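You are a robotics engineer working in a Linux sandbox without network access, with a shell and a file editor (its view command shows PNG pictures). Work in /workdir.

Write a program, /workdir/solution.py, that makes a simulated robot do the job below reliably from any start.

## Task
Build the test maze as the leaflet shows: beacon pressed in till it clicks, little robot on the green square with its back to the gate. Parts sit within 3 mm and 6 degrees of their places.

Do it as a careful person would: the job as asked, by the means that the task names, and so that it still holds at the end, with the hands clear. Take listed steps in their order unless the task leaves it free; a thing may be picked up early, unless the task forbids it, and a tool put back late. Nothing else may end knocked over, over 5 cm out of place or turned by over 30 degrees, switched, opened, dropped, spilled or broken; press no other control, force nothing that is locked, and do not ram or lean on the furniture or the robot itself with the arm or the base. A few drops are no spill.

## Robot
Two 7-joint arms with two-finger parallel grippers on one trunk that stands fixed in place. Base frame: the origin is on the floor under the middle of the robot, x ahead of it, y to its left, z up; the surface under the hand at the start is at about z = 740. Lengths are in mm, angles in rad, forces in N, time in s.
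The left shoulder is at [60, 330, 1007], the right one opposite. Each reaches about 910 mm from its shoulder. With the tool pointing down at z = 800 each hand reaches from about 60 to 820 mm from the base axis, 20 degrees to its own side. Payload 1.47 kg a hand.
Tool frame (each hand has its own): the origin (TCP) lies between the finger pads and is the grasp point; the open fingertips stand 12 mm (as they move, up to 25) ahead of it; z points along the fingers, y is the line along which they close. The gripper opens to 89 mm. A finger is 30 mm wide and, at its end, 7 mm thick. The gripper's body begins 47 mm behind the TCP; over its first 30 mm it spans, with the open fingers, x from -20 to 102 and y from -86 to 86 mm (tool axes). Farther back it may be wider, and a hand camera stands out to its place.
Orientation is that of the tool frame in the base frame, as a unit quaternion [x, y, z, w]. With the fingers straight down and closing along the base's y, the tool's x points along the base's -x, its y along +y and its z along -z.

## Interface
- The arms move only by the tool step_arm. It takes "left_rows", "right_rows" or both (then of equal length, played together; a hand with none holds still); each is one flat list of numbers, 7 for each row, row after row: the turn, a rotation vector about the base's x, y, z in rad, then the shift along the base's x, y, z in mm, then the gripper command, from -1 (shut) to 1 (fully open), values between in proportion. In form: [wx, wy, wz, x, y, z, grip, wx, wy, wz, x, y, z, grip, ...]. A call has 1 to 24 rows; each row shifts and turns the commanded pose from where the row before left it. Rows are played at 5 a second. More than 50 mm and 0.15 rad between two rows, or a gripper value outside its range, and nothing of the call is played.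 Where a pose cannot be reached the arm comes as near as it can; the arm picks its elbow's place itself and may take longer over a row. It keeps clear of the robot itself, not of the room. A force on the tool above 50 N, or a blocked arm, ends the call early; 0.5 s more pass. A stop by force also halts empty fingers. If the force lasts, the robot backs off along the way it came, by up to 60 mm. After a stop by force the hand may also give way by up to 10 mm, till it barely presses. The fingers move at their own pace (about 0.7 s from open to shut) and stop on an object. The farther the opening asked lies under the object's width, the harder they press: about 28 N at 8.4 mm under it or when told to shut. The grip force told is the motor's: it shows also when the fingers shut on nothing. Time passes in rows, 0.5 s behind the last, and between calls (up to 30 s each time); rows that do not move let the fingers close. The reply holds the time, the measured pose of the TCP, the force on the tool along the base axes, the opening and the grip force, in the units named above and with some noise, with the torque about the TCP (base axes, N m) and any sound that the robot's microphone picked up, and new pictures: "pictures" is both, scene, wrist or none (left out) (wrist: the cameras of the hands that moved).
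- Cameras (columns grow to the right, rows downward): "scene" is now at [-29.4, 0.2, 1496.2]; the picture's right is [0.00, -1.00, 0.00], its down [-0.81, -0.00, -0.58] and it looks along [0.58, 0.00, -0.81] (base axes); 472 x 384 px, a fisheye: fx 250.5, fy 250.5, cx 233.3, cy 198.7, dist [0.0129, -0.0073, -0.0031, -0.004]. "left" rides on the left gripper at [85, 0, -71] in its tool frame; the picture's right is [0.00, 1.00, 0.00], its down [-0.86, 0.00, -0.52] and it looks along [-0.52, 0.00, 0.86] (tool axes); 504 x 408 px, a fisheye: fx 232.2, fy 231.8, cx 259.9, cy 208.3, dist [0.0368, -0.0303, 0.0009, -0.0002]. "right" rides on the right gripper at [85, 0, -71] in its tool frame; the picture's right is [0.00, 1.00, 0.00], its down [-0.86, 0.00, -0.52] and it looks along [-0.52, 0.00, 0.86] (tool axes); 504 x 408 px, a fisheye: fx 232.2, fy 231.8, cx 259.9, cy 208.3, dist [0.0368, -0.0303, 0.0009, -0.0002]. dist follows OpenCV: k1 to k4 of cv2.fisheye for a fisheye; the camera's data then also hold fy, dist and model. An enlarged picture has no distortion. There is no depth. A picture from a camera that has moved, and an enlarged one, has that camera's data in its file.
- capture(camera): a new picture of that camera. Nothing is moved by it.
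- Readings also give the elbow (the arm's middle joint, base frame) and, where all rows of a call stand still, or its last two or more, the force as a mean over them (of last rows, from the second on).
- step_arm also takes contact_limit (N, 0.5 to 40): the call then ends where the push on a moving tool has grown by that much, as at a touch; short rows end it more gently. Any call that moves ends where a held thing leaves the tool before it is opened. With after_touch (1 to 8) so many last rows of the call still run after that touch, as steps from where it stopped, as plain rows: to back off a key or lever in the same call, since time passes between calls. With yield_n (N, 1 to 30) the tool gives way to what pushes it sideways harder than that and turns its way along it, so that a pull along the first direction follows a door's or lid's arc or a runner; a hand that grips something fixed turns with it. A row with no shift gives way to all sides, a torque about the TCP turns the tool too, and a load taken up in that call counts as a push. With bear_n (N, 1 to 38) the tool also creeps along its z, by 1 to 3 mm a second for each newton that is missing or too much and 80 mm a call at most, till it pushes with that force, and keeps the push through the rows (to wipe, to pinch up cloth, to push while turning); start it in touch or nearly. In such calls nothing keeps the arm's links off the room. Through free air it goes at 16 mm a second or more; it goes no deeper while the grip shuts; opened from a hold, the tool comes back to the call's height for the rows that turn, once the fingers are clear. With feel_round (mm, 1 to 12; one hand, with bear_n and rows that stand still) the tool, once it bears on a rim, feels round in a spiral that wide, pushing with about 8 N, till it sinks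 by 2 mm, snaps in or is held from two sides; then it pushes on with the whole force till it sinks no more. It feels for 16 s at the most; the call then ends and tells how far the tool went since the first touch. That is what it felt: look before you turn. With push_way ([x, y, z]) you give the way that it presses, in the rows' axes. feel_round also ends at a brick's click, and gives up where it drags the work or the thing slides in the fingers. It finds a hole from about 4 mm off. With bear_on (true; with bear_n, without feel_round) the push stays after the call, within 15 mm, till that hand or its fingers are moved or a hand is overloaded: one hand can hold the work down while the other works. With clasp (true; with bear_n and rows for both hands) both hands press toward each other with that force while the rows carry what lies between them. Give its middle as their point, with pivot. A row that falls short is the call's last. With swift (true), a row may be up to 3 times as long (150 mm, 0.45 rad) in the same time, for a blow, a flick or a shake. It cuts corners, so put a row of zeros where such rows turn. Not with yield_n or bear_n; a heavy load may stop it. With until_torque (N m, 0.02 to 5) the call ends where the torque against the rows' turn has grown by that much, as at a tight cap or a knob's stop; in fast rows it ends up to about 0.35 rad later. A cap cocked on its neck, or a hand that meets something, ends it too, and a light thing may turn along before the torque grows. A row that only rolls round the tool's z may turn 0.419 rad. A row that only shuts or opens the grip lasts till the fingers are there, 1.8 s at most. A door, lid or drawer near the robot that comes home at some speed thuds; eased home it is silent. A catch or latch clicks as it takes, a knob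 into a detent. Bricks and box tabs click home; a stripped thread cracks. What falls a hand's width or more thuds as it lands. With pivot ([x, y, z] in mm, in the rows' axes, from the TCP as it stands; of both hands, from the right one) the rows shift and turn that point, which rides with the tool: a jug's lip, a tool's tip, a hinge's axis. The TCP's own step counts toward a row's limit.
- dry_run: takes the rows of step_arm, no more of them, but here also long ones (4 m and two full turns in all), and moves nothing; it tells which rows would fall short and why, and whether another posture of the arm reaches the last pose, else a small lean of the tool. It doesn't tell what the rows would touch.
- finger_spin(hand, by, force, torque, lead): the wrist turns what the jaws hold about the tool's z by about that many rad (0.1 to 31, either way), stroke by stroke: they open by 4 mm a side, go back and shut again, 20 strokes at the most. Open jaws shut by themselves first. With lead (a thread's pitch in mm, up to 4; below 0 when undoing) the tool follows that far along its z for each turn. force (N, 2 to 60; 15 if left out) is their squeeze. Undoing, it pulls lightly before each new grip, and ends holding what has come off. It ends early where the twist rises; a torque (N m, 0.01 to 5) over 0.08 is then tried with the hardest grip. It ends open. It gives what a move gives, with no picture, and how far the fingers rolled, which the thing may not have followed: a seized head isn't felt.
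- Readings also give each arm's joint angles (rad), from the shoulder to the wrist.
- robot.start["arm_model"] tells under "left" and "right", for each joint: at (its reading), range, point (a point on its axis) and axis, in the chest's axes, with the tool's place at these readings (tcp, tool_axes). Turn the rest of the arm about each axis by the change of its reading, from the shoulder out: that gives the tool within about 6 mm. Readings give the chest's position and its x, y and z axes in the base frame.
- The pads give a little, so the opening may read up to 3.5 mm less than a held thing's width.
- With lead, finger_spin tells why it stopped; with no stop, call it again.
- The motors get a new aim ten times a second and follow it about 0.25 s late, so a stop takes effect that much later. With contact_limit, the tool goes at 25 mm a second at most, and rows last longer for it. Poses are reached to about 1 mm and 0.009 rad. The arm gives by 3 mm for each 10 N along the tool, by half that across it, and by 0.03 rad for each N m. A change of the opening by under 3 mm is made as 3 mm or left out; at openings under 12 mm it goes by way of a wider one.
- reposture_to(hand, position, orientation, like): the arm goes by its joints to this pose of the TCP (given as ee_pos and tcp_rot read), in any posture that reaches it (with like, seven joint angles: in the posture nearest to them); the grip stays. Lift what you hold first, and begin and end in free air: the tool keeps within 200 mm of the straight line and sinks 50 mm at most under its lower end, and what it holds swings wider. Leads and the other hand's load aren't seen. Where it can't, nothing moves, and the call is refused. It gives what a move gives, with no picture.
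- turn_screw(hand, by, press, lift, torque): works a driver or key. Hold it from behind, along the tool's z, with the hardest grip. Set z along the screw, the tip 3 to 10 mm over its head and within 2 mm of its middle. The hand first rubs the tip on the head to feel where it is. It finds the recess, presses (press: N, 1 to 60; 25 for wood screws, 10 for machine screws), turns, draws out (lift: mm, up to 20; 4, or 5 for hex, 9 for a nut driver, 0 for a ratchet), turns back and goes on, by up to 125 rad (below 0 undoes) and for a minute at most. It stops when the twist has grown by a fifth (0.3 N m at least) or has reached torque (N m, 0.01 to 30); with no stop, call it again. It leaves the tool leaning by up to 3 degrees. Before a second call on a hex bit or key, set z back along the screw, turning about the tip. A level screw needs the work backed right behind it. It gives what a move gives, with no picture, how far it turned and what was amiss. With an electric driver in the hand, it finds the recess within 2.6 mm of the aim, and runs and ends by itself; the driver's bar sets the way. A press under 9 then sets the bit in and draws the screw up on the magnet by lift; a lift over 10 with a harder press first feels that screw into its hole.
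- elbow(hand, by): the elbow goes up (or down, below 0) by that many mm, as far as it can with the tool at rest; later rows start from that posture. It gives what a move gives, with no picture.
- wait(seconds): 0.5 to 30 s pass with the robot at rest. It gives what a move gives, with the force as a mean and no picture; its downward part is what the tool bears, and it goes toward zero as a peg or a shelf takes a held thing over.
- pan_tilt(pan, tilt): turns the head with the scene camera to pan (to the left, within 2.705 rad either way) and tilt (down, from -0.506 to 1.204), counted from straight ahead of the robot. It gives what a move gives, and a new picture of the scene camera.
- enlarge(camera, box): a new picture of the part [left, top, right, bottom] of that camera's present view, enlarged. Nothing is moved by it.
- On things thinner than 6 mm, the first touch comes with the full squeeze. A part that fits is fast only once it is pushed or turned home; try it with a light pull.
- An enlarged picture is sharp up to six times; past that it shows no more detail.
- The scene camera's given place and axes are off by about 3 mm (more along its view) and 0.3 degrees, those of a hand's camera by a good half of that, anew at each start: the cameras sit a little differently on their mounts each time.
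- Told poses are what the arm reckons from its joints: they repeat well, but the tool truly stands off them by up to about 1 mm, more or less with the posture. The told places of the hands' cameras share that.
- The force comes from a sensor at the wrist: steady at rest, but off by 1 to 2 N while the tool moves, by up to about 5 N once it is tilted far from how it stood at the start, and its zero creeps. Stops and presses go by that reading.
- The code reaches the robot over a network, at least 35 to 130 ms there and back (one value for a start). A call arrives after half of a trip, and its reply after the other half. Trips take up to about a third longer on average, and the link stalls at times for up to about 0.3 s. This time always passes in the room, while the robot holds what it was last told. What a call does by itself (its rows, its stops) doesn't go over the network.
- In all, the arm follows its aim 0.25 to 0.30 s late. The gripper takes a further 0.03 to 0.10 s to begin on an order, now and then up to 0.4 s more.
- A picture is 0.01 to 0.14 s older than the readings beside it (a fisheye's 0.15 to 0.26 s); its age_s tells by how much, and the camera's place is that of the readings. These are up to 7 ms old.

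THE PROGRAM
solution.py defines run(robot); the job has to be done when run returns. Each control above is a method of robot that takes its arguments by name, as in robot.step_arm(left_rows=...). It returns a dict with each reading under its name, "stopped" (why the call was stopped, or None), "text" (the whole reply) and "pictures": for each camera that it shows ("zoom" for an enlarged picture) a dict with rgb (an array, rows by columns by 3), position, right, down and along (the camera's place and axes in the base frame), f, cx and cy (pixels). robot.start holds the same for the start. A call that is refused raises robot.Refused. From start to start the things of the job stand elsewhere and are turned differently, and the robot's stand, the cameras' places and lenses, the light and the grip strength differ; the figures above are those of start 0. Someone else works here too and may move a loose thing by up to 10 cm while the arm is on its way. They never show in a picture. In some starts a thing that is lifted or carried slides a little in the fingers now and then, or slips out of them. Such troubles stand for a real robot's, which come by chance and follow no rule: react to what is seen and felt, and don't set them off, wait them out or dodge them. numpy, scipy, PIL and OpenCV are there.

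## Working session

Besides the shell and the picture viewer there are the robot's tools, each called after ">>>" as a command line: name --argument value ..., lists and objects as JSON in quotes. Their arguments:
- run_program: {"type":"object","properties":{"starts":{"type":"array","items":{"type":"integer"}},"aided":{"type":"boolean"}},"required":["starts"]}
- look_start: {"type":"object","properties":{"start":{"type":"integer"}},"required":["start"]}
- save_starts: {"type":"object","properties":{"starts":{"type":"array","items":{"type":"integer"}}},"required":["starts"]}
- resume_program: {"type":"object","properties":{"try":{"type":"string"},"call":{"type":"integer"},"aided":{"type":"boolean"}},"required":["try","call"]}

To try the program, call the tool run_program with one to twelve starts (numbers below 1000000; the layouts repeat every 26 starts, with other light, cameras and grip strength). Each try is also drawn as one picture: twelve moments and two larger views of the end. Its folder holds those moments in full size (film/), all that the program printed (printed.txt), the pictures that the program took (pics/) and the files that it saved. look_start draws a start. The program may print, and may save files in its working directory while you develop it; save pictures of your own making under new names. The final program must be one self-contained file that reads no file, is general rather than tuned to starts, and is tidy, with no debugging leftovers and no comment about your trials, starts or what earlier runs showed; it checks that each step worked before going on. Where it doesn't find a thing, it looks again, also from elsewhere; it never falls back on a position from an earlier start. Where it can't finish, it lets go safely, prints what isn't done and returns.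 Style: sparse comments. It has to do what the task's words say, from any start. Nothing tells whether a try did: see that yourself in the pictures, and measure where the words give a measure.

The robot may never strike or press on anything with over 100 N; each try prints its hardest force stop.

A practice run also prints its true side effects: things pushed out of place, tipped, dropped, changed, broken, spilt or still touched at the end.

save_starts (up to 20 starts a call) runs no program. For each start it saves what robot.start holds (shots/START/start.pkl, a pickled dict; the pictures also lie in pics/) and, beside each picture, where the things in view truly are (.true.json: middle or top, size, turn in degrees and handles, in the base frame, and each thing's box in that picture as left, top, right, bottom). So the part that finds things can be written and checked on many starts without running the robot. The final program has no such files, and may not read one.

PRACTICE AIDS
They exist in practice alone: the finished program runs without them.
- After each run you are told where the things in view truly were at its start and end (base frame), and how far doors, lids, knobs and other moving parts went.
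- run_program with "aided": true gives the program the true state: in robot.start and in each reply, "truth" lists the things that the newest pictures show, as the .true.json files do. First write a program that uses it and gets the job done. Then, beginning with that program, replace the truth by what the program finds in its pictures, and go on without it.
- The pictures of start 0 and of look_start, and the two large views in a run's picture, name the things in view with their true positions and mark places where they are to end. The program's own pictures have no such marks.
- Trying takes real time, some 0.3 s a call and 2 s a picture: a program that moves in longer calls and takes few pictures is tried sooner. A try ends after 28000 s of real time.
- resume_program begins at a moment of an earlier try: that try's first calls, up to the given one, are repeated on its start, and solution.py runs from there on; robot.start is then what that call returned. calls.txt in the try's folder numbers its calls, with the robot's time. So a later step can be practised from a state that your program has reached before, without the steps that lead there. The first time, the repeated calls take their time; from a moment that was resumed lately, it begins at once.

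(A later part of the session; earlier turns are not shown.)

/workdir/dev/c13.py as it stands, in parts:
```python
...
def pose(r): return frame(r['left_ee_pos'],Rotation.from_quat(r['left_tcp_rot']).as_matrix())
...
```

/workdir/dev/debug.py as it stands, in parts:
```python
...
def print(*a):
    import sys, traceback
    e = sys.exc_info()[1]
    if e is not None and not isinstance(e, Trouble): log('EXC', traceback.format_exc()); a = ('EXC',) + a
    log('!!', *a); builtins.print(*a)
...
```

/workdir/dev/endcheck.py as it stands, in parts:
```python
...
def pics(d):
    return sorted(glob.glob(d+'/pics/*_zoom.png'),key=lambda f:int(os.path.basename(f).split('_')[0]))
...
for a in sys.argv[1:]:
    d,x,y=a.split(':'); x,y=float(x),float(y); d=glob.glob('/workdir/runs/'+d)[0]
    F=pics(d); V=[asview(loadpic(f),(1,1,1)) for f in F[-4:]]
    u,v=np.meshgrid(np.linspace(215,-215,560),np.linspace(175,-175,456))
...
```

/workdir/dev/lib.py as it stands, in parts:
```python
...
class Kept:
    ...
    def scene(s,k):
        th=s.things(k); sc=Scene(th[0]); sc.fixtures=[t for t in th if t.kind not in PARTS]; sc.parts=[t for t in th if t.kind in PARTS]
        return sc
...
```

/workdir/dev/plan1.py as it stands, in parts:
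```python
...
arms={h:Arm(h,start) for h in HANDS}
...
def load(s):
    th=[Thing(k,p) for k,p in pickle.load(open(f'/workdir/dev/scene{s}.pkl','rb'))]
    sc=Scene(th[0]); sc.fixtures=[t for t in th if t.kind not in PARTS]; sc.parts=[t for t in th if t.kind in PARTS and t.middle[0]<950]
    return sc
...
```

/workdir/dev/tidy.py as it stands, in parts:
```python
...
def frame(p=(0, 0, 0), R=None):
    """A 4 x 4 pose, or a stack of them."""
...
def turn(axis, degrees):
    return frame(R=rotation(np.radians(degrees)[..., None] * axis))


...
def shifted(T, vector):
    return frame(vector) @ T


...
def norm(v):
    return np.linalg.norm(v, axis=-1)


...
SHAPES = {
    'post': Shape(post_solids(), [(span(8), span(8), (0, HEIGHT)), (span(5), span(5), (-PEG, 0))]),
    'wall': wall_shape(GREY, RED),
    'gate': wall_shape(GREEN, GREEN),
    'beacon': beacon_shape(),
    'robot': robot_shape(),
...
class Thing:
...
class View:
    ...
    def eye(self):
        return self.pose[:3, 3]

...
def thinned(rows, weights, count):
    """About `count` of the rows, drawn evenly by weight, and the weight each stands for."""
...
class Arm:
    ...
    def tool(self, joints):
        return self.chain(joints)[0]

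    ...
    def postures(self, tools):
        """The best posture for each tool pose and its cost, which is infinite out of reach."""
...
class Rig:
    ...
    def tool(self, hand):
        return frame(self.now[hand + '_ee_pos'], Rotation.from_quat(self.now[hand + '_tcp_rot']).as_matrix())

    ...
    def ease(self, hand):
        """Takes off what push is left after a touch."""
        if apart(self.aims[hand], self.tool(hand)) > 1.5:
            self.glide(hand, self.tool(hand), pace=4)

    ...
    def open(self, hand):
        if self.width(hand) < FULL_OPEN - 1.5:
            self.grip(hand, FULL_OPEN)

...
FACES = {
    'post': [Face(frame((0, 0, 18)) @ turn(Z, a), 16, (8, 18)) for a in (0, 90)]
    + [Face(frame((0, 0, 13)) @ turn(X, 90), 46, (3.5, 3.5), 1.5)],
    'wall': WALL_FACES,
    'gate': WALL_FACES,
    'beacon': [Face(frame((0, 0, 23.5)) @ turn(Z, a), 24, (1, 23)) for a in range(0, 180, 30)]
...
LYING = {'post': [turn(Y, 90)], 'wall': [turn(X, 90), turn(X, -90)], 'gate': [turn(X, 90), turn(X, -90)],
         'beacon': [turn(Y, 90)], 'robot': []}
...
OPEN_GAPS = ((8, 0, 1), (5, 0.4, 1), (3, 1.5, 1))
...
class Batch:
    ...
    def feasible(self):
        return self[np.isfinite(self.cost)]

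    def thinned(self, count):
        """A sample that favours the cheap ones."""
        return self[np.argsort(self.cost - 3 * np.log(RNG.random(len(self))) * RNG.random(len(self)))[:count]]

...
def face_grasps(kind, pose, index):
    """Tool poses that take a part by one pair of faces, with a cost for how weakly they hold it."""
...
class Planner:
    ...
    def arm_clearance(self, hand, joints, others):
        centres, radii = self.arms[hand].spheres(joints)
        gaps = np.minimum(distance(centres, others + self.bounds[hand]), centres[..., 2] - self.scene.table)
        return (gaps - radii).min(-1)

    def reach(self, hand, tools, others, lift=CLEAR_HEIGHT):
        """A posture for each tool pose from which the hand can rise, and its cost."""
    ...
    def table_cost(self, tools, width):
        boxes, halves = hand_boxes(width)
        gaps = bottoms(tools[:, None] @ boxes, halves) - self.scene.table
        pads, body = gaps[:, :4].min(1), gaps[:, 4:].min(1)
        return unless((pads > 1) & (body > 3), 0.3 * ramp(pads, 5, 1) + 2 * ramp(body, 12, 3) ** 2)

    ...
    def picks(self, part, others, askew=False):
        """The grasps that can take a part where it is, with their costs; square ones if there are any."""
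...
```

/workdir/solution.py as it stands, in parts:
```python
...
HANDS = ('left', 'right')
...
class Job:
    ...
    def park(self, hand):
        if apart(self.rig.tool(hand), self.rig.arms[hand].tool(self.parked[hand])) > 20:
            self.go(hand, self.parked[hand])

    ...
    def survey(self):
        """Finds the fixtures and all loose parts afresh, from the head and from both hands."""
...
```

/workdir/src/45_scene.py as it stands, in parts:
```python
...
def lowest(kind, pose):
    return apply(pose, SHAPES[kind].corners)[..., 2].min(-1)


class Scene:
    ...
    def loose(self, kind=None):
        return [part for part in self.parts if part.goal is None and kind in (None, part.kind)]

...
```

```bash
cd /workdir && sed -n 172,222p src/20_shapes.py; sed -n 60,135p src/45_scene.py; cat dev/plan1.py; tail -32 runs/051_start23/calls.txt | cut -c1-110
```

```text
            x, y, _ = slot(a, b)[:3, 3]
            halves = (5, 33.4) if a[0] == b[0] else (33.4, 5)
            extents.append((span(halves[0], x), span(halves[1], y), (0, HEIGHT)))
            solids.append(block(*extents[-1], GREY, RED))
    for (x, y, _), half, z, colour in ((START, 31, 0.02, GREEN), (SOCKET, 31, 0.02, YELLOW),
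                                       (SOCKET, 15, 0.06, DARK), (SOCKET, 5.3, 0.1, DARK)):
        solids.append(block(span(half, x), span(half, y), (z - 0.02, z), colour))
    return Shape(solids, extents, spacing=4.0)


def leaflet_shape():
    """A sheet on a wedge; z runs up the sheet. Only its margin has a sure colour, which ends at its edge."""
    shape = Shape([Solid([(x, y, z) for x, z in ((0, 0), (0, 297), (4, -2), (133, 74)) for y in span(210)], GREY)],
                  [((0, 133), span(210), (-3, 297))], spacing=4.0)
    _, y, z, facing = shape.spots[:, :4].T
    sides, foot = shape.spots[(facing < -0.99) & (abs(y) > 202)], shape.spots[(facing < -0.99) & (z < 8)]
    beyond = np.vstack([sides, foot]) * (1, 1, 1, 1, 1, 1, -1, 1)
    beyond[:len(sides), 1] += 8 * np.sign(sides[:, 1])
    beyond[len(sides):, 2] -= 8
    shape.spots = np.vstack([sides, foot, beyond])
    shape.edges = shape.edges[shape.edges[:, 0] < 0.1]
    return shape


def plain_shape(extent, colour, spacing, extents=None):
    return Shape([block(*extent, colour)], extents or [extent], spacing)


SHAPES = {
    'post': Shape(post_solids(), [(span(8), span(8), (0, HEIGHT)), (span(5), span(5), (-PEG, 0))]),
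    'wall': wall_shape(GREY, RED),
    'gate': wall_shape(GREEN, GREEN),
    'beacon': beacon_shape(),
    'robot': robot_shape(),
    'board': board_shape(),
    'post holder': plain_shape((span(100), span(50), (0, 16)), WOOD, 6),
    'wall holder': plain_shape((span(139), span(44), (0, 8)), WOOD, 6,
                               [(span(139), span(44), (0, 8)), (span(133), span(30), (0, 14))]),
    'leaflet': leaflet_shape(),
}
PARTS = {'post': 6, 'wall': 6, 'gate': 1, 'beacon': 1, 'robot': 1}
SYMMETRY = {'post': 4, 'wall': 2, 'gate': 2, 'beacon': 180, 'robot': 1}


def twins(kind, pose):
    """The poses in which a part looks the same."""
    return pose @ turn(Z, np.arange(SYMMETRY[kind]) * 360 / SYMMETRY[kind])


def nearest_twin(kind, pose, other):
    poses = twins(kind, pose)
    """The little robot turned about the long axis of its body, which then looks much the same."""
    return pose @ frame(-6.7 * X) @ turn(Z, degrees) @ frame(6.7 * X)


def lowest(kind, pose):
    return apply(pose, SHAPES[kind].corners)[..., 2].min(-1)


class Scene:
    """The fixtures and the parts, as last seen."""

    def __init__(self, board):
        self.board, self.fixtures, self.parts = board, [board], []
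        self.table = board.pose[2, 3] - SLAB
        self.limits = np.array([(250, 950), (-650, 650)])
        self.gate_top = Z

    def loose(self, kind=None):
        return [part for part in self.parts if part.goal is None and kind in (None, part.kind)]

    def placed(self, kind=None):
        return [part for part in self.parts if part.goal is not None and kind in (None, part.kind)]

    def lacking(self):
        return [kind for kind, count in PARTS.items() if sum(part.kind == kind for part in self.parts) < count]

    def on_board(self, part):
        return (abs(apply(inverse(self.board.pose), part.middle[None])[0, :2]) < (1.5 * PITCH + 8, 2 * PITCH + 8)).all()

    def move_board(self, pose):
        self.board.pose = pose
        for part in self.placed():
            part.pose = pose @ part.goal

    def things(self, *but):
        return [thing for thing in self.fixtures + self.parts if thing not in but]

    def find_fixtures(self, views):
        x, y, _ = self.board.pose[:3, 3]
        for view in views:
            view.known[:] = 0
            view.mark([self.board] + view.hand)
        grid = combinations(np.arange(150, 300, 5) + x, np.arange(-252, 253, 7) + y, [self.table + 5], range(-8, 9, 2))
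        poses = frame(grid[:, :3]) @ turn(Z, grid[:, 3]) @ turn(Y, 30)
        found = [locate('leaflet', views, poses, (3, 3, 0.3, 0.05, 0.3, 2), self.fixtures)]
        for kind in ('wall holder', 'post holder'):
            grid = combinations(range(-80, 81, 10), range(-420, 421, 7), [0], range(-20, 21, 5))
            poses = frame(grid[:, :3] + (x, y, self.table)) @ turn(Z, grid[:, 3])
            found.append(locate(kind, views, poses, (3, 3, 0.1, 0.03, 0.03, 2)))
            for view in views:
                view.mark(filter(None, found), 3)
        self.fixtures = list({thing.kind: thing for thing in self.fixtures + found if thing}.values())

    def find_edges(self, view):
        """Notes how far the table reaches to either side."""
        colours = colour_maps(blur(view.image, 2))
        plain = (colours.max(2) < 0.3) & (view.valid > 0.5)
        columns = np.flatnonzero(plain.sum(0) > 0.15 * len(plain))
        ends = view.on_level([(columns[-1], 0), (columns[0], 0)], self.table)[:, 1]
        self.limits[1] = ends + (10, -10)

    def support(self, points):
        """The height of what lies under each point."""
        heights = np.full(len(points), self.table)
        for thing in self.fixtures:
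            if thing.kind != 'leaflet':
                box, half = thing.pose @ thing.shape.boxes[0], thing.shape.halves[0]
                over = (abs(apply(inverse(box), points)[:, :2]) < half[:2]).all(1)
                heights[over] = box[2, 3] + half[2]
        return heights

    def gap_under(self, kind, pose):
        """How far a part is above the table, the board or a holder; a peg may be in a hole of the last two."""
        corners = apply(pose, SHAPES[kind].corners)
        support = self.support(corners)
        gap = (corners[:, 2] - support).min()
exec(open('/workdir/dev/lib.py').read())
start=pickle.load(open('/workdir/shots/0/start.pkl','rb'))
arms={h:Arm(h,start) for h in HANDS}
def pointing_down(position, yaw, tilt=0): return frame(position) @ turn(Z, yaw) @ turn(Y, 180 + tilt)
parked={h:arms[h].postures(pointing_down((230,480*arms[h].side,1120),90*arms[h].side)[None])[0][0] for h in HANDS}
WALLS=[((0,1),(1,1)),((2,0),(2,1)),((2,1),(2,2)),((1,2),(2,2)),((1,2),(1,3)),((2,3),(2,4))]
def load(s):
    th=[Thing(k,p) for k,p in pickle.load(open(f'/workdir/dev/scene{s}.pkl','rb'))]
    sc=Scene(th[0]); sc.fixtures=[t for t in th if t.kind not in PARTS]; sc.parts=[t for t in th if t.kind in PARTS and t.middle[0]<950]
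    return sc
def tilt_of(T): return int(round(np.degrees(np.arccos(-T[2,2]))*np.sign(T[2,0]+1e-6)))
if __name__=='__main__':
  for s in map(int,sys.argv[1:]):
    sc=load(s); pl=Planner(arms,sc,parked); B=sc.board.pose
    goals=[('post',frame(node(*n))) for n in sorted(HOLES,key=lambda n:n[1])]+[('beacon',frame(SOCKET))]+[('wall',slot(*l)) for l in WALLS]+[('robot',frame(START)),('gate',slot(*GATEWAY))]
    print('layout',s)
    for kind,g in goals:
        loose=sorted([p for p in sc.parts if p.kind==kind and p.goal is None],key=lambda p:-p.middle[1])
        if not loose: print('  no',kind); continue
        p=loose[0]; t=time.time()
        mv,c=pl.route(p,B@g,sc.things(p))
        pose=p.pose; d=[]
        for m in mv:
            d.append('%s w%d %d>%d c%.1f'%(m.hand[0],m.width,tilt_of(pose@m.grasp),tilt_of(m.target@m.grasp),m.cost)); pose=m.target
        print('  %-26s lean %3d t %4.1f'%(p,lean(p.pose),time.time()-t),' | '.join(d) or 'NONE',flush=True)
        p.pose=B@g; p.goal=1
784 1286.6 s enlarge
785 1286.7 s enlarge
786 1286.8 s enlarge
787 1292.2 s reposture_to
788 1294.5 s reposture_to
789 1296.0 s reposture_to
790 1297.9 s step_arm
791 1298.0 s enlarge
792 1298.0 s enlarge
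793 1298.1 s enlarge
794 1298.2 s enlarge
795 1301.8 s reposture_to
796 1304.1 s reposture_to
797 1307.3 s reposture_to
798 1308.4 s step_arm
799 1308.5 s enlarge
800 1311.9 s step_arm
801 1313.2 s step_arm
802 1313.3 s enlarge
803 1316.7 s step_arm
804 1317.7 s step_arm
805 1320.0 s step_arm
806 1321.6 s step_arm
807 1322.9 s step_arm
808 1323.9 s step_arm
809 1324.8 s step_arm
810 1326.2 s step_arm
811 1328.4 s step_arm
812 1329.9 s step_arm
813 1330.0 s enlarge
814 1330.0 s enlarge
815 1333.4 s reposture_to
```

```bash
cd /workdir && export OMP_NUM_THREADS=1 && python3 - <<'E'
import re
s=open('dev/endcheck.py').read()
s=s.replace("d,x,y=a.split(':'); x,y=float(x),float(y)","d,x,y,*skip=a.split(':'); x,y=float(x),float(y)").replace("F=pics(d); V=","F=pics(d); F=F[:-int(skip[0])] if skip else F; V=")
open('dev/endcheck.py','w').write(s)
E
python3 dev/endcheck.py 051_start22:616:50:4 051_start23:716:100:4 051_start24:616:-100:4; cat dev/mk.sh; ls dev; cat dev/t_slide.py
```

```text
#!/bin/sh
cd /workdir && cat src/*.py dev/debug.py $1 dev/wrap.py > solution.py && python3 -m pyflakes solution.py 2>/dev/null | head; python3 -c "import ast;ast.parse(open('/workdir/solution.py').read())"
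acc.py
ba.py
ba2.pkl
ba2.py
ba3.py
base.py
beacon.py
brief.sh
c12.py
c13.py
c14.py
calls.py
close.py
d1.py
d2.py
debug.py
detect.py
drift.py
e1.py
e2.py
e3.py
ed.py
endcheck.py
final.py
fingers.pkl
flip.py
flip2.py
hand1.py
hand2.py
held.py
leaflets.py
lib.py
mk.sh
model.py
mont.py
noway.py
o1.txt
o2.txt
pfit.py
pfit2.py
plan1.py
plan2.py
probe_room.py
robotfit.py
robotpos.py
robotseat.py
robotstat.py
scene0.pkl
scene1.pkl
scene10.pkl
scene11.pkl
scene12.pkl
scene2.pkl
scene3.pkl
scene4.pkl
scene5.pkl
scene6.pkl
scene7.pkl
scene8.pkl
scene9.pkl
seat.py
sv0.pkl
sv1.pkl
sv10.pkl
sv11.pkl
sv12.pkl
sv2.pkl
sv3.pkl
sv4.pkl
sv5.pkl
sv6.pkl
sv7.pkl
sv8.pkl
sv9.pkl
t1.py
t2.py
t3.py
t4.py
t5.py
t_slide.py
tidy.py
tri.py
util.py
wrap.py
x1.py
y1.py
y2.py
y3.py
y4.py
y5.py
y6.py
y7.py
y8.py
MODEL={'arm_model': {'left': {'at': [0.466, -0.11694, 0.02827, 2.08008, 0.00332, 1.17897, -2.64854], 'range': [[-3.05433, 3.05433], [-2.02458, 2.05949], [-3.05433, 3.05433], [-0.05236, 3.15905], [-3.05433, 3.05433], [-1.65806, 3.10669], [-3.05433, 3.05433]], 'point': [[60.0, 330.0, 0.0], [60.0, 330.0, 0.0], [29.4, 345.4, 291.0], [75.3, 320.6, 297.1], [380.1, 156.7, 237.8], [380.1, 156.7, 237.8], [447.1, 120.8, 140.7]], 'axis': [[0.0, 0.0, -1.0], [0.4494, 0.8933, 0.0], [0.1043, -0.0525, -0.9932], [0.4742, 0.8804, 0.0033], [-0.8141, 0.4371, 0.3824], [0.4731, 0.881, 0.0003], [0.0003, -0.0005, 1.0]], 'slides': [False, False, False, False, False, False, False], 'tcp': [447.0, 120.8, -9.1], 'tool_axes': [[-1.0, -0.0001, 0.0003], [-0.0001, 1.0, 0.0005], [-0.0003, 0.0005, -1.0]]}, 'right': {'at': [1.40447, -0.56671, -0.82659, 2.13785, -0.41242, 1.42471, -2.41571], 'range': [[-3.05433, 3.05433], [-2.02458, 2.05949], [-3.05433, 3.05433], [-0.05236, 3.15905], [-3.05433, 3.05433], [-1.65806, 3.10669], [-3.05433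, 3.05433]], 'point': [[60.0, -330.0, 0.0], [60.0, -330.0, 0.0], [34.0, -485.1, 247.2], [77.0, -461.9, 266.3], [358.6, -253.1, 286.4], [358.6, -253.1, 286.4], [415.5, -202.8, 189.3]], 'axis': [[0.0, 0.0, 1.0], [-0.9862, 0.1655, 0.0], [-0.0889, -0.5295, 0.8437], [-0.5653, 0.7242, 0.395], [0.7395, 0.6571, -0.1465], [-0.6644, 0.7474, -0.0016], [0.0004, -0.0018, -1.0]], 'slides': [False, False, False, False, False, False, False], 'tcp': [415.5, -203.1, 39.5], 'tool_axes': [[-1.0, -0.0009, -0.0004], [-0.0009, 1.0, -0.0018], [0.0004, -0.0018, -1.0]]}}, 'chest position': [-0.0, 0.1, 1007.0]}

def run(robot):
    start = dict(robot.start); start.update(MODEL)
    pics = {}
    for c in ('scene', 'left', 'right'):
        r = robot.capture(camera=c); pics.update(r['pictures']); start.update({k: v for k, v in r.items() if k != 'pictures'})
    r = robot.wait(seconds=0.5); start.update({k: v for k, v in r.items() if k != 'pictures'})
    start['pictures'] = pics; robot.start = start
    job = Job(robot); job.rig.clicked = True
    job.survey()
    for kind, goals in job.steps:
        for goal in goals:
            part = job.standing_in(kind, goal)
            if part is None: part = Thing(kind, job.scene.board.pose @ goal); job.scene.parts.append(part); log('added', kind)
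            part.goal = goal
    job.scene.parts = job.scene.placed(); job.scene.move_board(job.scene.board.pose)
    job.build(); job.leave()
```

View /workdir/pics/m.png

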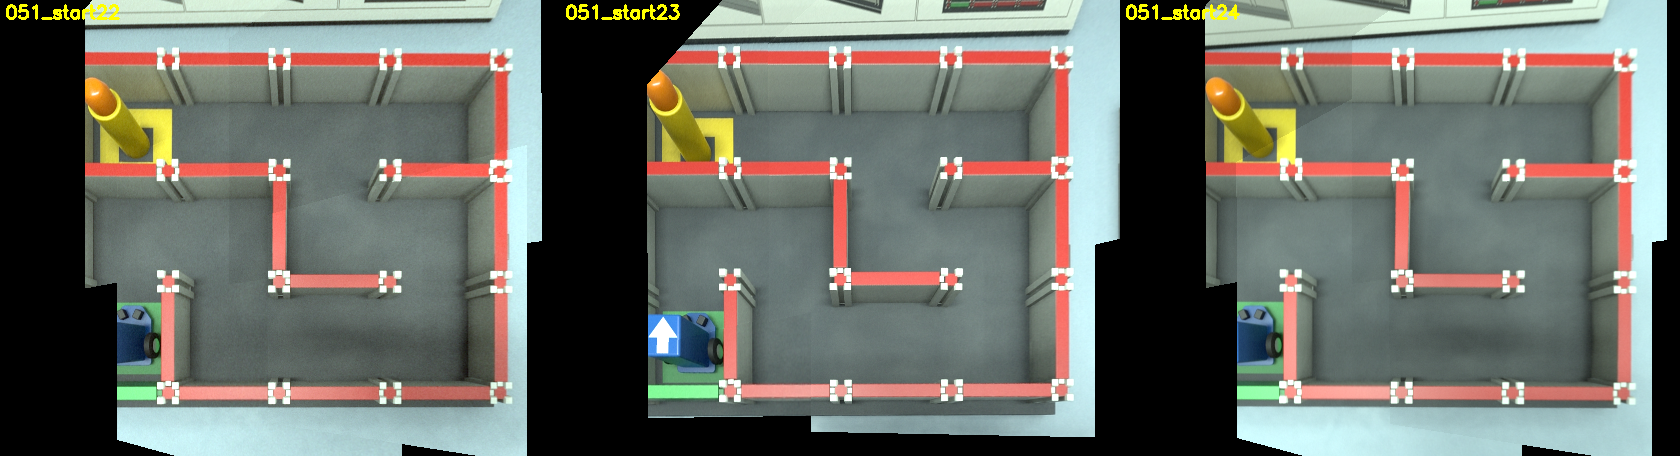

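```bash
cd /workdir && cp solution.py old/solution_051.py && cp -r src old/src_051 && cat > dev/t_scene.py <<'E'

def run(robot):
    import pickle
    job = Job(robot)
    job.survey()
    pickle.dump([(t.kind, t.pose) for t in job.scene.fixtures + job.scene.parts], open('scene.pkl', 'wb'))
    for hand in HANDS: job.park(hand)
E
sh dev/mk.sh dev/t_scene.py
```

```text
(no output)
```

>>> run_program --starts '[17,19,23]' --aided false

```text
start 17: the program ran to its end; ended at 50 s after 43 calls; force stops 0; side effects: none; picture: runs/052_start17/film.png
truly, at the start (base frame, mm): maze post middle [764.0, 343.0, 763.0], turned 109.0 degrees; maze post middle [431.0, 137.0, 763.0], turned 169.0 degrees; maze post middle [669.0, 387.0, 763.0], turned 9.0 degrees; maze post middle [859.0, 248.0, 763.0], turned 12.0 degrees; maze post middle [411.0, 232.0, 763.0], turned 92.0 degrees; maze post middle [336.0, 381.0, 763.0], turned 155.0 degrees; maze wall middle [440.0, -112.0, 758.0], turned 127.0 degrees; maze wall middle [337.0, -222.0, 758.0], turned -89.0 degrees; maze wall middle [412.0, -337.0, 758.0], turned -137.0 degrees; maze wall middle [824.0, -288.0, 758.0], turned -111.0 degrees; maze wall middle [694.0, -396.0, 758.0], turned 142.0 degrees; maze wall middle [516.0, -221.0, 758.0], turned 40.0 degrees; green gate middle [627.0, -223.0, 764.0], turned -90.0 degrees; little robot middle [579.0, 416.0, 766.0], turned -45.0 degrees; beacon middle [514.0, 223.0, 752.0], turned -145.0 degrees; post holder middle [600.0, 300.0, 748.0], turned -90.0 degrees
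truly, at the end (base frame, mm): maze post middle [764.0, 343.0, 763.0], turned 109.0 degrees; maze post middle [431.0, 137.0, 763.0], turned 169.0 degrees; maze post middle [669.0, 387.0, 763.0], turned 9.0 degrees; maze post middle [859.0, 248.0, 763.0], turned 12.0 degrees; maze post middle [411.0, 232.0, 763.0], turned 92.0 degrees; maze post middle [336.0, 381.0, 763.0], turned 155.0 degrees; maze wall middle [440.0, -112.0, 758.0], turned 127.0 degrees; maze wall middle [337.0, -222.0, 758.0], turned -89.0 degrees; maze wall middle [412.0, -337.0, 758.0], turned -137.0 degrees; maze wall middle [824.0, -288.0, 758.0], turned -111.0 degrees; maze wall middle [694.0, -396.0, 758.0], turned 142.0 degrees; maze wall middle [516.0, -221.0, 758.0], turned 40.0 degrees; green gate middle [627.0, -223.0, 764.0], turned -90.0 degrees; little robot middle [579.0, 416.0, 766.0], turned -45.0 degrees; beacon middle [514.0, 223.0, 752.0], turned -145.0 degrees
real 66 cpu 23 calls 44 clock 50

start 19: the program ran to its end; ended at 52 s after 43 calls; force stops 0; side effects: none; picture: runs/052_start19/film.png
truly, at the start (base frame, mm): maze post middle [693.0, 420.0, 763.0], turned 24.0 degrees; maze post middle [439.0, 178.0, 763.0], turned 158.0 degrees; maze post middle [516.0, 245.0, 763.0], turned 18.0 degrees; maze post middle [541.0, 344.0, 763.0], turned -78.0 degrees; maze post middle [411.0, 122.0, 763.0], turned -90.0 degrees; maze post middle [615.0, 156.0, 763.0], turned -138.0 degrees; maze wall middle [730.0, -488.0, 758.0], turned 29.0 degrees; maze wall middle [446.0, -27.0, 758.0], turned 158.0 degrees; maze wall middle [456.0, -145.0, 758.0], turned -56.0 degrees; maze wall middle [601.0, -426.0, 762.0], turned 80.0 degrees;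 maze wall middle [426.0, -392.0, 758.0], turned 166.0 degrees; maze wall middle [399.0, -211.0, 758.0], turned -75.0 degrees; green gate middle [745.0, -273.0, 758.0], turned 176.0 degrees; little robot middle [908.0, 171.0, 766.0], turned 127.0 degrees; beacon middle [485.0, 367.0, 752.0], turned 82.0 degrees; post holder middle [650.0, 250.0, 748.0], turned -90.0 degrees
truly, at the end (base frame, mm): maze post middle [693.0, 420.0, 763.0], turned 24.0 degrees; maze post middle [439.0, 178.0, 763.0], turned 158.0 degrees; maze post middle [516.0, 245.0, 763.0], turned 18.0 degrees; maze post middle [541.0, 344.0, 763.0], turned -78.0 degrees; maze post middle [411.0, 122.0, 763.0], turned -90.0 degrees; maze post middle [615.0, 156.0, 763.0], turned -138.0 degrees; maze wall middle [730.0, -488.0, 758.0], turned 29.0 degrees; maze wall middle [446.0, -27.0, 758.0], turned 158.0 degrees; maze wall middle [456.0, -145.0, 758.0], turned -56.0 degrees; maze wall middle [601.0, -426.0, 762.0], turned 80.0 degrees; maze wall middle [426.0, -392.0, 758.0], turned 166.0 degrees; maze wall middle [399.0, -211.0, 758.0], turned -75.0 degrees; green gate middle [745.0, -273.0, 758.0], turned 176.0 degrees; little robot middle [908.0, 171.0, 766.0], turned 127.0 degrees; beacon middle [485.0, 367.0, 752.0], turned 82.0 degrees
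real 65 cpu 23 calls 44 clock 52

start 23: the program ran to its end; ended at 62 s after 45 calls; force stops 0; side effects: none; picture: runs/052_start23/film.png
truly, at the start (base frame, mm): maze post middle [556.0, 338.0, 763.0], turned -123.0 degrees; maze post middle [615.0, 482.0, 763.0], turned -111.0 degrees; maze post middle [483.0, 186.0, 763.0], turned 2.0 degrees; maze post middle [484.0, 241.0, 763.0], turned -26.0 degrees; maze post middle [842.0, 358.0, 763.0], turned 71.0 degrees; maze post middle [847.0, 320.0, 763.0], turned 157.0 degrees; maze wall middle [463.0, -250.0, 758.0], turned -18.0 degrees; maze wall middle [535.0, -58.0, 758.0], turned -163.0 degrees; maze wall middle [882.0, -130.0, 758.0], turned 80.0 degrees; maze wall middle [736.0, -122.0, 758.0], turned 174.0 degrees; maze wall middle [491.0, 32.0, 758.0], turned -44.0 degrees; maze wall middle [732.0, -324.0, 758.0], turned -66.0 degrees; green gate middle [659.0, -123.0, 745.0], turned -23.0 degrees; little robot middle [494.0, 114.0, 766.0], turned 72.0 degrees; beacon middle [447.0, 336.0, 752.0], turned -69.0 degrees; wall holder middle [715.0, -200.0, 747.0], turned -90.0 degrees
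truly, at the end (base frame, mm): maze post middle [556.0, 338.0, 763.0], turned -123.0 degrees; maze post middle [615.0, 482.0, 763.0], turned -111.0 degrees; maze post middle [483.0, 186.0, 763.0], turned 2.0 degrees; maze post middle [484.0, 241.0, 763.0], turned -26.0 degrees; maze post middle [842.0, 358.0, 763.0], turned 71.0 degrees; maze post middle [847.0, 320.0, 763.0], turned 157.0 degrees; maze wall middle [463.0, -250.0, 758.0], turned -18.0 degrees; maze wall middle [535.0, -58.0, 758.0], turned -163.0 degrees; maze wall middle [882.0, -130.0, 758.0], turned 80.0 degrees; maze wall middle [736.0, -122.0, 758.0], turned 174.0 degrees; maze wall middle [491.0, 32.0, 758.0], turned -44.0 degrees; maze wall middle [732.0, -324.0, 758.0], turned -66.0 degrees; green gate middle [659.0, -123.0, 745.0], turned -23.0 degrees; little robot middle [494.0, 114.0, 766.0], turned 72.0 degrees; beacon middle [447.0, 336.0, 752.0], turned -69.0 degrees
real 85 cpu 36 calls 46 clock 62
```

```bash
cd /workdir && export OMP_NUM_THREADS=1 && cp old/solution_051.py solution.py && for s in 17 19 23; do cp runs/052_start$s/scene.pkl dev/scene$s.pkl; done && timeout 550 python3 dev/plan2.py 19 17 23
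```

```text
layout 19
  TROUBLE no way was found to bring a robot [('robot at [909, 171, 765]', 0)] t 1.2
  gate at [745, -273, 757]   lean   0 t  0.6 r w10 s0 15>15 c4.9
  moves 15
layout 17
  beacon at [515, 225, 751]  lean  90 t  2.0 l w24 s0 0>0 c4.1 | l w24 s0 50>-40 c3.1
  gate at [628, -221, 763]   lean   4 t  0.6 r w10 s0 -5>-1 c4.9
  moves 16
layout 23
  wall at [883, -130, 757]   lean   0 t 18.5 r w74 s0 45>45 c3.9 | l w10 s0 15>15 c0.4
  gate at [660, -123, 744]   lean  89 t  6.6 r w36 s0 15>15 c5.5 | l w74 s0 65>-25 c6.4 | l w10 s0 -5>-5 c4.9
  gate at [425, 0, 744]      lean  89 t  3.9 l w74 s0 65>-25 c6.4 | l w10 s0 -5>-5 c4.9
  gate at [475, 375, 757]    lean   0 t  0.6 l w10 s0 -5>-5 c4.9
  moves 18
```

```bash
cd /workdir && export OMP_NUM_THREADS=1 && cat > dev/z1.py <<'E'
exec(open('/workdir/dev/plan1.py').read().split("if __name__")[0])
sc=load(19); pl=Planner(arms,sc,parked)
for t in sc.fixtures: print(t.kind,t.pose[:3,3],np.degrees(np.arctan2(t.pose[1,0],t.pose[0,0])))
part=sc.loose('robot')[0]; print(part.pose)
others=sc.fixtures
for index,face in enumerate(FACES['robot']):
    b=face_grasps('robot',part.pose,index); b.cost+=pl.table_cost(b.tool,face.width); b=b.feasible()
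    n0=len(b); b=b.thinned(4000)
    room=pl.room(b.tool,face.width,others,OPEN_GAPS)[1]
    q,c=arms['left'].postures(b.tool); gaps=pl.arm_clearance('left',q,others)
    _,r=pl.reach('left',b.tool,others)
    for fam in np.unique(b.family):
        m=b.family==fam
        if np.isfinite(c[m]).any() or np.isfinite(room[m]).any():
            print(index,fam,m.sum(),'z',b.tool[m][0,:3,2],'x',b.tool[m][0,:3,0],'room',np.isfinite(room[m]).sum(),'ik',np.isfinite(c[m]).sum(),'gap %.0f'%gaps[m].max(),'reach',np.isfinite(r[m]).sum(),'both',np.isfinite(r[m]+room[m]).sum())
E
python3 dev/z1.py
```

```text
board [666.32 -49.69 753.64] -0.10001890539343467
leaflet [858.44 -97.63 743.6 ] -0.5872344929153321
wall holder [ 664.18 -348.95  738.69] -0.0956065316521546
post holder [650.62 250.26 738.61] -0.09876011832532403
[[ -0.81   0.59  -0.   908.87]
 [ -0.59  -0.81  -0.   170.6 ]
 [ -0.     0.     1.   738.81]
 [  0.     0.     0.     1.  ]]
0 -220 97 z [ 0.28  0.2  -0.94] x [-0.76 -0.55 -0.34] room 3 ik 0 gap -155 reach 0 both 0
0 -215 101 z [ 0.21  0.15 -0.97] x [-0.78 -0.57 -0.26] room 19 ik 0 gap -80 reach 0 both 0
0 -210 100 z [ 0.14  0.1  -0.98] x [-0.8  -0.58 -0.17] room 41 ik 0 gap -80 reach 0 both 0
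0 -205 111 z [ 0.07  0.05 -1.  ] x [-0.8  -0.59 -0.09] room 66 ik 0 gap -80 reach 0 both 0
0 -200 102 z [ 0. -0. -1.] x [-0.81 -0.59  0.  ] room 69 ik 0 gap -80 reach 0 both 0
0 -195 92 z [-0.07 -0.05 -1.  ] x [-0.8  -0.59  0.09] room 81 ik 0 gap -80 reach 0 both 0
0 -190 109 z [-0.14 -0.1  -0.98] x [-0.8  -0.58  0.17] room 101 ik 0 gap -75 reach 0 both 0
0 -185 89 z [-0.21 -0.15 -0.97] x [-0.78 -0.57  0.26] room 89 ik 0 gap -75 reach 0 both 0
0 -180 92 z [-0.28 -0.2  -0.94] x [-0.76 -0.55  0.34] room 92 ik 0 gap -75 reach 0 both 0
0 -175 89 z [-0.34 -0.25 -0.91] x [-0.73 -0.53  0.42] room 89 ik 0 gap -74 reach 0 both 0
0 -170 84 z [-0.4  -0.29 -0.87] x [-0.7  -0.51  0.5 ] room 84 ik 0 gap -70 reach 0 both 0
0 -165 69 z [-0.46 -0.34 -0.82] x [-0.66 -0.48  0.57] room 69 ik 0 gap -70 reach 0 both 0
0 -160 86 z [-0.52 -0.38 -0.77] x [-0.62 -0.45  0.64] room 86 ik 0 gap -70 reach 0 both 0
0 -155 65 z [-0.57 -0.42 -0.71] x [-0.57 -0.42  0.71] room 65 ik 0 gap -61 reach 0 both 0
0 -150 63 z [-0.62 -0.45 -0.64] x [-0.52 -0.38  0.77] room 63 ik 0 gap -36 reach 0 both 0
0 -145 65 z [-0.66 -0.48 -0.57] x [-0.46 -0.34  0.82] room 65 ik 0 gap 7 reach 0 both 0
0 -140 72 z [-0.7  -0.51 -0.5 ] x [-0.4  -0.29  0.87] room 72 ik 0 gap 39 reach 0 both 0
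0 -135 52 z [-0.73 -0.53 -0.42] x [-0.34 -0.25  0.91] room 52 ik 0 gap 64 reach 0 both 0
0 -130 36 z [-0.76 -0.55 -0.34] x [-0.28 -0.2   0.94] room 36 ik 0 gap 84 reach 0 both 0
0 -125 24 z [-0.78 -0.57 -0.26] x [-0.21 -0.15  0.97] room 24 ik 0 gap 101 reach 0 both 0
0 150 29 z [-0.62 -0.45 -0.64] x [ 0.52  0.38 -0.77] room 29 ik 0 gap -70 reach 0 both 0
0 155 52 z [-0.57 -0.42 -0.71] x [ 0.57  0.42 -0.71] room 52 ik 0 gap -72 reach 0 both 0
0 160 81 z [-0.52 -0.38 -0.77] x [ 0.62  0.45 -0.64] room 81 ik 0 gap -75 reach 0 both 0
0 165 85 z [-0.46 -0.34 -0.82] x [ 0.66  0.48 -0.57] room 85 ik 0 gap -70 reach 0 both 0
0 170 78 z [-0.4  -0.29 -0.87] x [ 0.7   0.51 -0.5 ] room 78 ik 0 gap -70 reach 0 both 0
0 175 88 z [-0.34 -0.25 -0.91] x [ 0.73  0.53 -0.42] room 88 ik 0 gap -75 reach 0 both 0
0 180 92 z [-0.28 -0.2  -0.94] x [ 0.76  0.55 -0.34] room 92 ik 0 gap -75 reach 0 both 0
0 185 96 z [-0.21 -0.15 -0.97] x [ 0.78  0.57 -0.26] room 96 ik 0 gap -75 reach 0 both 0
0 190 103 z [-0.14 -0.1  -0.98] x [ 0.8   0.58 -0.17] room 98 ik 0 gap -75 reach 0 both 0
0 195 93 z [-0.07 -0.05 -1.  ] x [ 0.8   0.59 -0.09] room 80 ik 0 gap -75 reach 0 both 0
0 200 109 z [ 0. -0. -1.] x [ 0.81  0.59 -0.  ] room 80 ik 0 gap -75 reach 0 both 0
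0 205 97 z [ 0.07  0.05 -1.  ] x [0.8  0.59 0.09] room 55 ik 0 gap -75 reach 0 both 0
0 210 94 z [ 0.14  0.1  -0.98] x [0.8  0.58 0.17] room 31 ik 0 gap -78 reach 0 both 0
0 215 86 z [ 0.21  0.15 -0.97] x [0.78 0.57 0.26] room 21 ik 0 gap -80 reach 0 both 0
0 220 80 z [ 0.28  0.2  -0.94] x [0.76 0.55 0.34] room 4 ik 0 gap -78 reach 0 both 0
1 815 101 z [ 0.15 -0.21 -0.97] x [ 0.57 -0.78  0.26] room 8 ik 0 gap -72 reach 0 both 0
1 820 86 z [ 0.2  -0.28 -0.94] x [ 0.55 -0.76  0.34] room 27 ik 0 gap -48 reach 0 both 0
1 825 94 z [ 0.25 -0.34 -0.91] x [ 0.53 -0.73  0.42] room 56 ik 0 gap -29 reach 0 both 0
1 830 96 z [ 0.29 -0.4  -0.87] x [ 0.51 -0.7   0.5 ] room 88 ik 0 gap -8 reach 0 both 0
1 835 76 z [ 0.34 -0.46 -0.82] x [ 0.48 -0.66  0.57] room 76 ik 0 gap 39 reach 0 both 0
1 840 67 z [ 0.38 -0.52 -0.77] x [ 0.45 -0.62  0.64] room 67 ik 0 gap 139 reach 0 both 0
1 845 69 z [ 0.42 -0.57 -0.71] x [ 0.42 -0.57  0.71] room 69 ik 0 gap 138 reach 0 both 0
1 850 72 z [ 0.45 -0.62 -0.64] x [ 0.38 -0.52  0.77] room 72 ik 0 gap 135 reach 0 both 0
1 855 60 z [ 0.48 -0.66 -0.57] x [ 0.34 -0.46  0.82] room 60 ik 0 gap 132 reach 0 both 0
1 860 68 z [ 0.51 -0.7  -0.5 ] x [ 0.29 -0.4   0.87] room 68 ik 0 gap 127 reach 0 both 0
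1 865 67 z [ 0.53 -0.73 -0.42] x [ 0.25 -0.34  0.91] room 67 ik 0 gap 120 reach 0 both 0
1 870 39 z [ 0.55 -0.76 -0.34] x [ 0.2  -0.28  0.94] room 39 ik 0 gap 111 reach 0 both 0
1 875 22 z [ 0.57 -0.78 -0.26] x [ 0.15 -0.21  0.97] room 22 ik 0 gap 100 reach 0 both 0
1 1150 23 z [ 0.45 -0.62 -0.64] x [-0.38  0.52 -0.77] room 23 ik 0 gap 117 reach 0 both 0
1 1155 57 z [ 0.42 -0.57 -0.71] x [-0.42  0.57 -0.71] room 57 ik 0 gap 127 reach 0 both 0
1 1160 83 z [ 0.38 -0.52 -0.77] x [-0.45  0.62 -0.64] room 83 ik 0 gap 134 reach 0 both 0
1 1165 80 z [ 0.34 -0.46 -0.82] x [-0.48  0.66 -0.57] room 80 ik 0 gap 138 reach 0 both 0
1 1170 78 z [ 0.29 -0.4  -0.87] x [-0.51  0.7  -0.5 ] room 78 ik 0 gap 141 reach 0 both 0
1 1175 91 z [ 0.25 -0.34 -0.91] x [-0.53  0.73 -0.42] room 91 ik 0 gap 143 reach 0 both 0
1 1180 90 z [ 0.2  -0.28 -0.94] x [-0.55  0.76 -0.34] room 90 ik 0 gap 145 reach 0 both 0
1 1185 96 z [ 0.15 -0.21 -0.97] x [-0.57  0.78 -0.26] room 96 ik 0 gap 145 reach 0 both 0
1 1190 103 z [ 0.1  -0.14 -0.98] x [-0.58  0.8  -0.17] room 103 ik 0 gap 146 reach 0 both 0
1 1195 97 z [ 0.05 -0.07 -1.  ] x [-0.59  0.8  -0.09] room 84 ik 0 gap 140 reach 0 both 0
1 1200 101 z [ 0.  0. -1.] x [-0.59  0.81  0.  ] room 65 ik 0 gap 134 reach 0 both 0
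1 1205 111 z [-0.05  0.07 -1.  ] x [-0.59  0.8   0.09] room 46 ik 0 gap 126 reach 0 both 0
1 1210 107 z [-0.1   0.14 -0.98] x [-0.58  0.8   0.17] room 15 ik 0 gap 119 reach 0 both 0
```

```bash
cd /workdir && grep -n -A22 "^def robot_shape" src/20_shapes.py; grep -n -A14 "^def post_solids" src/20_shapes.py; grep -n -A14 "^def beacon_shape" src/20_shapes.py; grep -n -A36 "^def fit_held" src/*.py; grep -n -B1 -A8 "^def nearest_twin" src/20_shapes.py
```

```text
127:def robot_shape():
128-    plate = [(x, y * s) for x, y in ((-25.5, 16), (13.7, 16), (25.5, 8)) for s in (-1, 1)]
129-    solids = [block((-21.5, 8.2), span(11.8), (5, 51.2), BLUE), prism(plate, (3.4, 5), BLUE),
130-              block((-19.7, -8.2), span(4), (51.2, 52), GREY),
131-              prism([(-8.2, -10.3), (-8.2, 10.3), (6.4, 0)], (51.2, 52), GREY)]
132-    for s in (-1, 1):
133-        solids.append(lathe([(11, -2.3), (11, 2.3)], DARK, frame((-8.5, 19.7 * s, 11)) @ turn(X, 90), 16))
134-        sensor = apply(frame((17.3, 6.6 * s, 0)) @ turn(Z, 22 * s), combinations(span(3.2), span(2.3), (5, 11)))
135-        solids.append(Solid(sensor, DARK))
136-    return Shape(solids, [((-21.7, 8.3), span(12), (0, 52)), (span(11, -8.5), span(22.5), (0, 22)),
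137-                          (span(25.5), span(16), (0, 9))])
138-
139-
140-def node(row, column):
141-    """A grid point in the board's frame; rows count from the gate's side, columns from the left."""
142-    return np.array([(row - 1.5) * PITCH, (2 - column) * PITCH, 0])
143-
144-
145-def slot(a, b):
146-    return frame((node(*a) + node(*b)) / 2) @ turn(Z, 90 * (a[0] == b[0]))
147-
148-
149-NODES = list(itertools.product(range(4), range(5)))
100:def post_solids(x=0.0, y=0.0, peg=True):
101-    solids = [block(span(4.5, x), span(4.5, y), (0, 35), GREY, RED)]
102-    for a, b in itertools.product((-1, 1), repeat=2):
103-        wide = (x + 2.4 * a, x + 8 * a), (y + 2.4 * b, y + 8 * b)
104-        narrow = (x + 3.5 * a, x + 8 * a), (y + 3.5 * b, y + 8 * b)
105-        solids.append(Solid(ring(*wide, 0) + ring(*wide, 34.8) + ring(*narrow, HEIGHT), GREY))
106-    if peg:
107-        solids.append(Solid(ring(span(5), span(5), 0) + ring(span(5), span(5), -8.5)
108-                            + ring(span(3.5), span(3.5), -PEG), GREY))
109-    return solids
110-
111-
112-def wall_shape(side, top):
113-    solids = [block(span(33.4), span(5), (0, HEIGHT), side, top)]
114-    for a in (-1, 1):
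120:def beacon_shape():
121-    return Shape([lathe([(11.1, 0), (11.9, 0.8), (11.9, 46.6), (11.1, 47.4)], YELLOW),
122-                  lathe([(9.35, 47.4), (9.35, 55), (7.2, 60), (3.7, 62)], ORANGE, sides=20),
123-                  lathe([(4.8, 0), (4.8, -7.3), (3, -9.8)], DARK, sides=12)],
124-                 [(span(12), span(12), (0, 47.5)), (span(9), span(9), (47.5, 62)), (span(5), span(5), (-PEG, 0))])
125-
126-
127-def robot_shape():
128-    plate = [(x, y * s) for x, y in ((-25.5, 16), (13.7, 16), (25.5, 8)) for s in (-1, 1)]
129-    solids = [block((-21.5, 8.2), span(11.8), (5, 51.2), BLUE), prism(plate, (3.4, 5), BLUE),
130-              block((-19.7, -8.2), span(4), (51.2, 52), GREY),
131-              prism([(-8.2, -10.3), (-8.2, 10.3), (6.4, 0)], (51.2, 52), GREY)]
132-    for s in (-1, 1):
133-        solids.append(lathe([(11, -2.3), (11, 2.3)], DARK, frame((-8.5, 19.7 * s, 11)) @ turn(X, 90), 16))
134-        sensor = apply(frame((17.3, 6.6 * s, 0)) @ turn(Z, 22 * s), combinations(span(3.2), span(2.3), (5, 11)))
src/30_vision.py:360:def fit_held(part, view, axes, others):
src/30_vision.py-361-    """The pose of a held part, which may have slid between the pads, and the share of its edges that show."""
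src/30_vision.py-362-    shape, prior = part.shape, part.pose
src/30_vision.py-363-    fits = [refine(shape, prior, [view], others, prior, (1, 1, 0.15, 0.3, 0.4, 0.3),
src/30_vision.py-364-                   sight_axes(part.middle - view.eye, axes[:, 1]), reach=1.0)]
src/30_vision.py-365-    matcher = Matcher([view], part.middle, shape.radius + 20, 0.7).choose(shape, 200, prior, others, tint=0)
src/30_vision.py-366-    slides = RNG.standard_normal((6000, 6)) * (4, 0, 4, 0, 0.14, 0) * RNG.uniform(0.3, 1.5, (6000, 1))
src/30_vision.py-367-    for pose in distinct(matcher.best(nudged(prior, slides @ np.kron(np.eye(2), axes).T, part.middle))[:300], 5, 3):
src/30_vision.py-368-        pose = matcher.climb(shape, pose, (1, 0, 1, 0, 2, 0), 3, 100, axes)
src/30_vision.py-369-        pose, share = refine(shape, pose, [view], others, pose, (1.5, 0.5, 1.5, 0.5, 2, 0.5), axes, reach=1.0)
src/30_vision.py-370-        pose = nearest_twin('beacon', pose, prior) if part.kind == 'beacon' else pose
src/30_vision.py-371-        fits.append((pose, share - 0.08 - 0.004 * apart(pose, prior)))
src/30_vision.py-372-    log('  fits', [(round(float(apart(p, prior)), 1), round(float(s), 2)) for p, s in fits])
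src/30_vision.py-373-    return max(fits, key=lambda fit: fit[1])
src/30_vision.py-374-
src/30_vision.py-375-
220-
221:def nearest_twin(kind, pose, other):
222-    poses = twins(kind, pose)
223-    return poses[norm(difference(poses, other)[1]).argmin()]
224-
225-
226-def misfit(kind, pose, place):
227-    """How far a part is from a place, in mm and in degrees."""
228-    pose, middle = nearest_twin(kind, pose, place), SHAPES[kind].middle[None]
229-    return norm(apply(pose, middle) - apply(place, middle))[0], np.degrees(norm(difference(pose, place)[1]))
```

```bash
cd /workdir && export OMP_NUM_THREADS=1 && cat > dev/z2.py <<'E'
"""How often a part far out on an empty table has no grasp."""
exec(open('/workdir/dev/plan1.py').read().split("if __name__")[0])
sc=load(19); pl=Planner(arms,sc,parked); sc.parts=[]
rng=np.random.default_rng(1)
for kind,name,rest in (('robot','up',np.eye(4)),('post','up',np.eye(4)),('wall','up',np.eye(4)),('beacon','flat',LYING['beacon'][0]),('wall','flat',LYING['wall'][0]),('post','flat',LYING['post'][0])):
    for x in (860,880,900,915):
        out=''
        for yaw in range(0,180,15):
            pose=frame((x,250,750))@turn(Z,yaw)@rest@frame(-SHAPES[kind].middle); pose=shifted(pose,(sc.table-lowest(kind,pose))*Z)
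            p=pl.picks(Thing(kind,pose),sc.fixtures)
            out+=' %4s'%('%.1f'%(p.cost+p.ease.min(1)).min() if len(p) else '-')
        print(kind,name,x,round(float(norm(Thing(kind,pose).middle-arms['left'].shoulder))),out,flush=True)
E
timeout 560 python3 dev/z2.py
```

```text
robot up 860 840   0.6  0.6  0.7  0.9  0.7  0.7  0.7  0.8  1.0  0.8  0.7  0.6
robot up 880 859   0.7  0.7  1.0  1.1  0.9  0.8  0.9  1.0  1.2  1.1  0.9  0.8
robot up 900 878   0.8  1.0  1.2  1.6  1.1  1.0  1.0  1.2  1.6  1.8  1.1  1.0
robot up 915 892   1.1  1.2  1.7  2.3  1.6  1.2  1.4  1.7  2.5  2.5  1.5  1.3
post up 860 841   0.5  0.5  0.6  0.7  0.5  0.5  0.4  0.5  0.6  0.7  0.6  0.5
post up 880 860   0.6  0.7  1.0  1.0  0.7  0.6  0.6  0.7  0.9  1.0  0.7  0.6
post up 900 879   0.8  0.9  1.2  1.6  0.9  0.8  0.8  0.9  1.3  1.6  0.9  0.9
post up 915 893   1.3  1.3  2.4  2.5  1.6  1.2  1.0  1.4  2.3  2.7  1.6  1.0
wall up 860 842   0.8  0.8  0.9  1.5  1.5  1.5  1.5  1.5  1.7  1.0  0.9  0.7
wall up 880 861   0.9  0.9  1.3  2.1  1.7  1.7  1.6  1.7  1.9  1.3  1.1  0.9
wall up 900 880   1.1  1.2  1.8  3.1  2.1  1.9  1.9  2.2  2.7  2.0  1.4  1.1
wall up 915 894   1.4  1.7  2.2  7.1  2.7  2.2  2.3  2.6  4.2  2.6  1.7  1.6
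beacon flat 860 844   1.2  1.4  1.6  2.3  5.9  5.9  5.9  5.9  3.0  1.8  1.5  1.3
beacon flat 880 863   1.6  1.6  2.0  4.0  6.2  6.1  6.0  6.2  6.4  2.2  1.9  1.6
beacon flat 900 882   2.0  2.1  2.3  7.6  6.6  6.5  6.5  6.6  7.1  3.0  2.2  2.0
beacon flat 915 896   2.1  2.4  3.2    -  7.2  6.9  6.8  7.1 11.7  4.7  2.7  2.6
wall flat 860 846   2.5  2.4  3.0  3.6  4.6  4.5  4.3  4.9  4.0  3.0  2.7  2.6
wall flat 880 865   2.9  3.1  3.2  5.1  6.2  7.1  6.9  6.9  6.8  3.4  3.0  3.0
wall flat 900 884   3.2  3.3  3.8  6.5  6.4  7.1    -  6.4  8.0  3.8  3.6  3.2
wall flat 915 898   3.2  3.8  4.6  8.8  6.4    -    -  6.8    -  5.3  3.7  3.8
post flat 860 845   1.1  1.1  1.4  2.2  4.2  4.1  4.2  4.2  2.3  1.3  1.1  1.0
post flat 880 864   1.4  1.4  1.6  4.5  4.4  4.3  4.3  4.4  4.6  1.7  1.3  1.3
post flat 900 883   1.7  1.9  2.2  5.6  4.7  4.5  4.5  4.7  5.1  2.4  1.6  1.4
post flat 915 897   2.0  2.2  4.0    -  5.3  5.0  4.9  5.1  6.2  3.5  2.1  1.8
```

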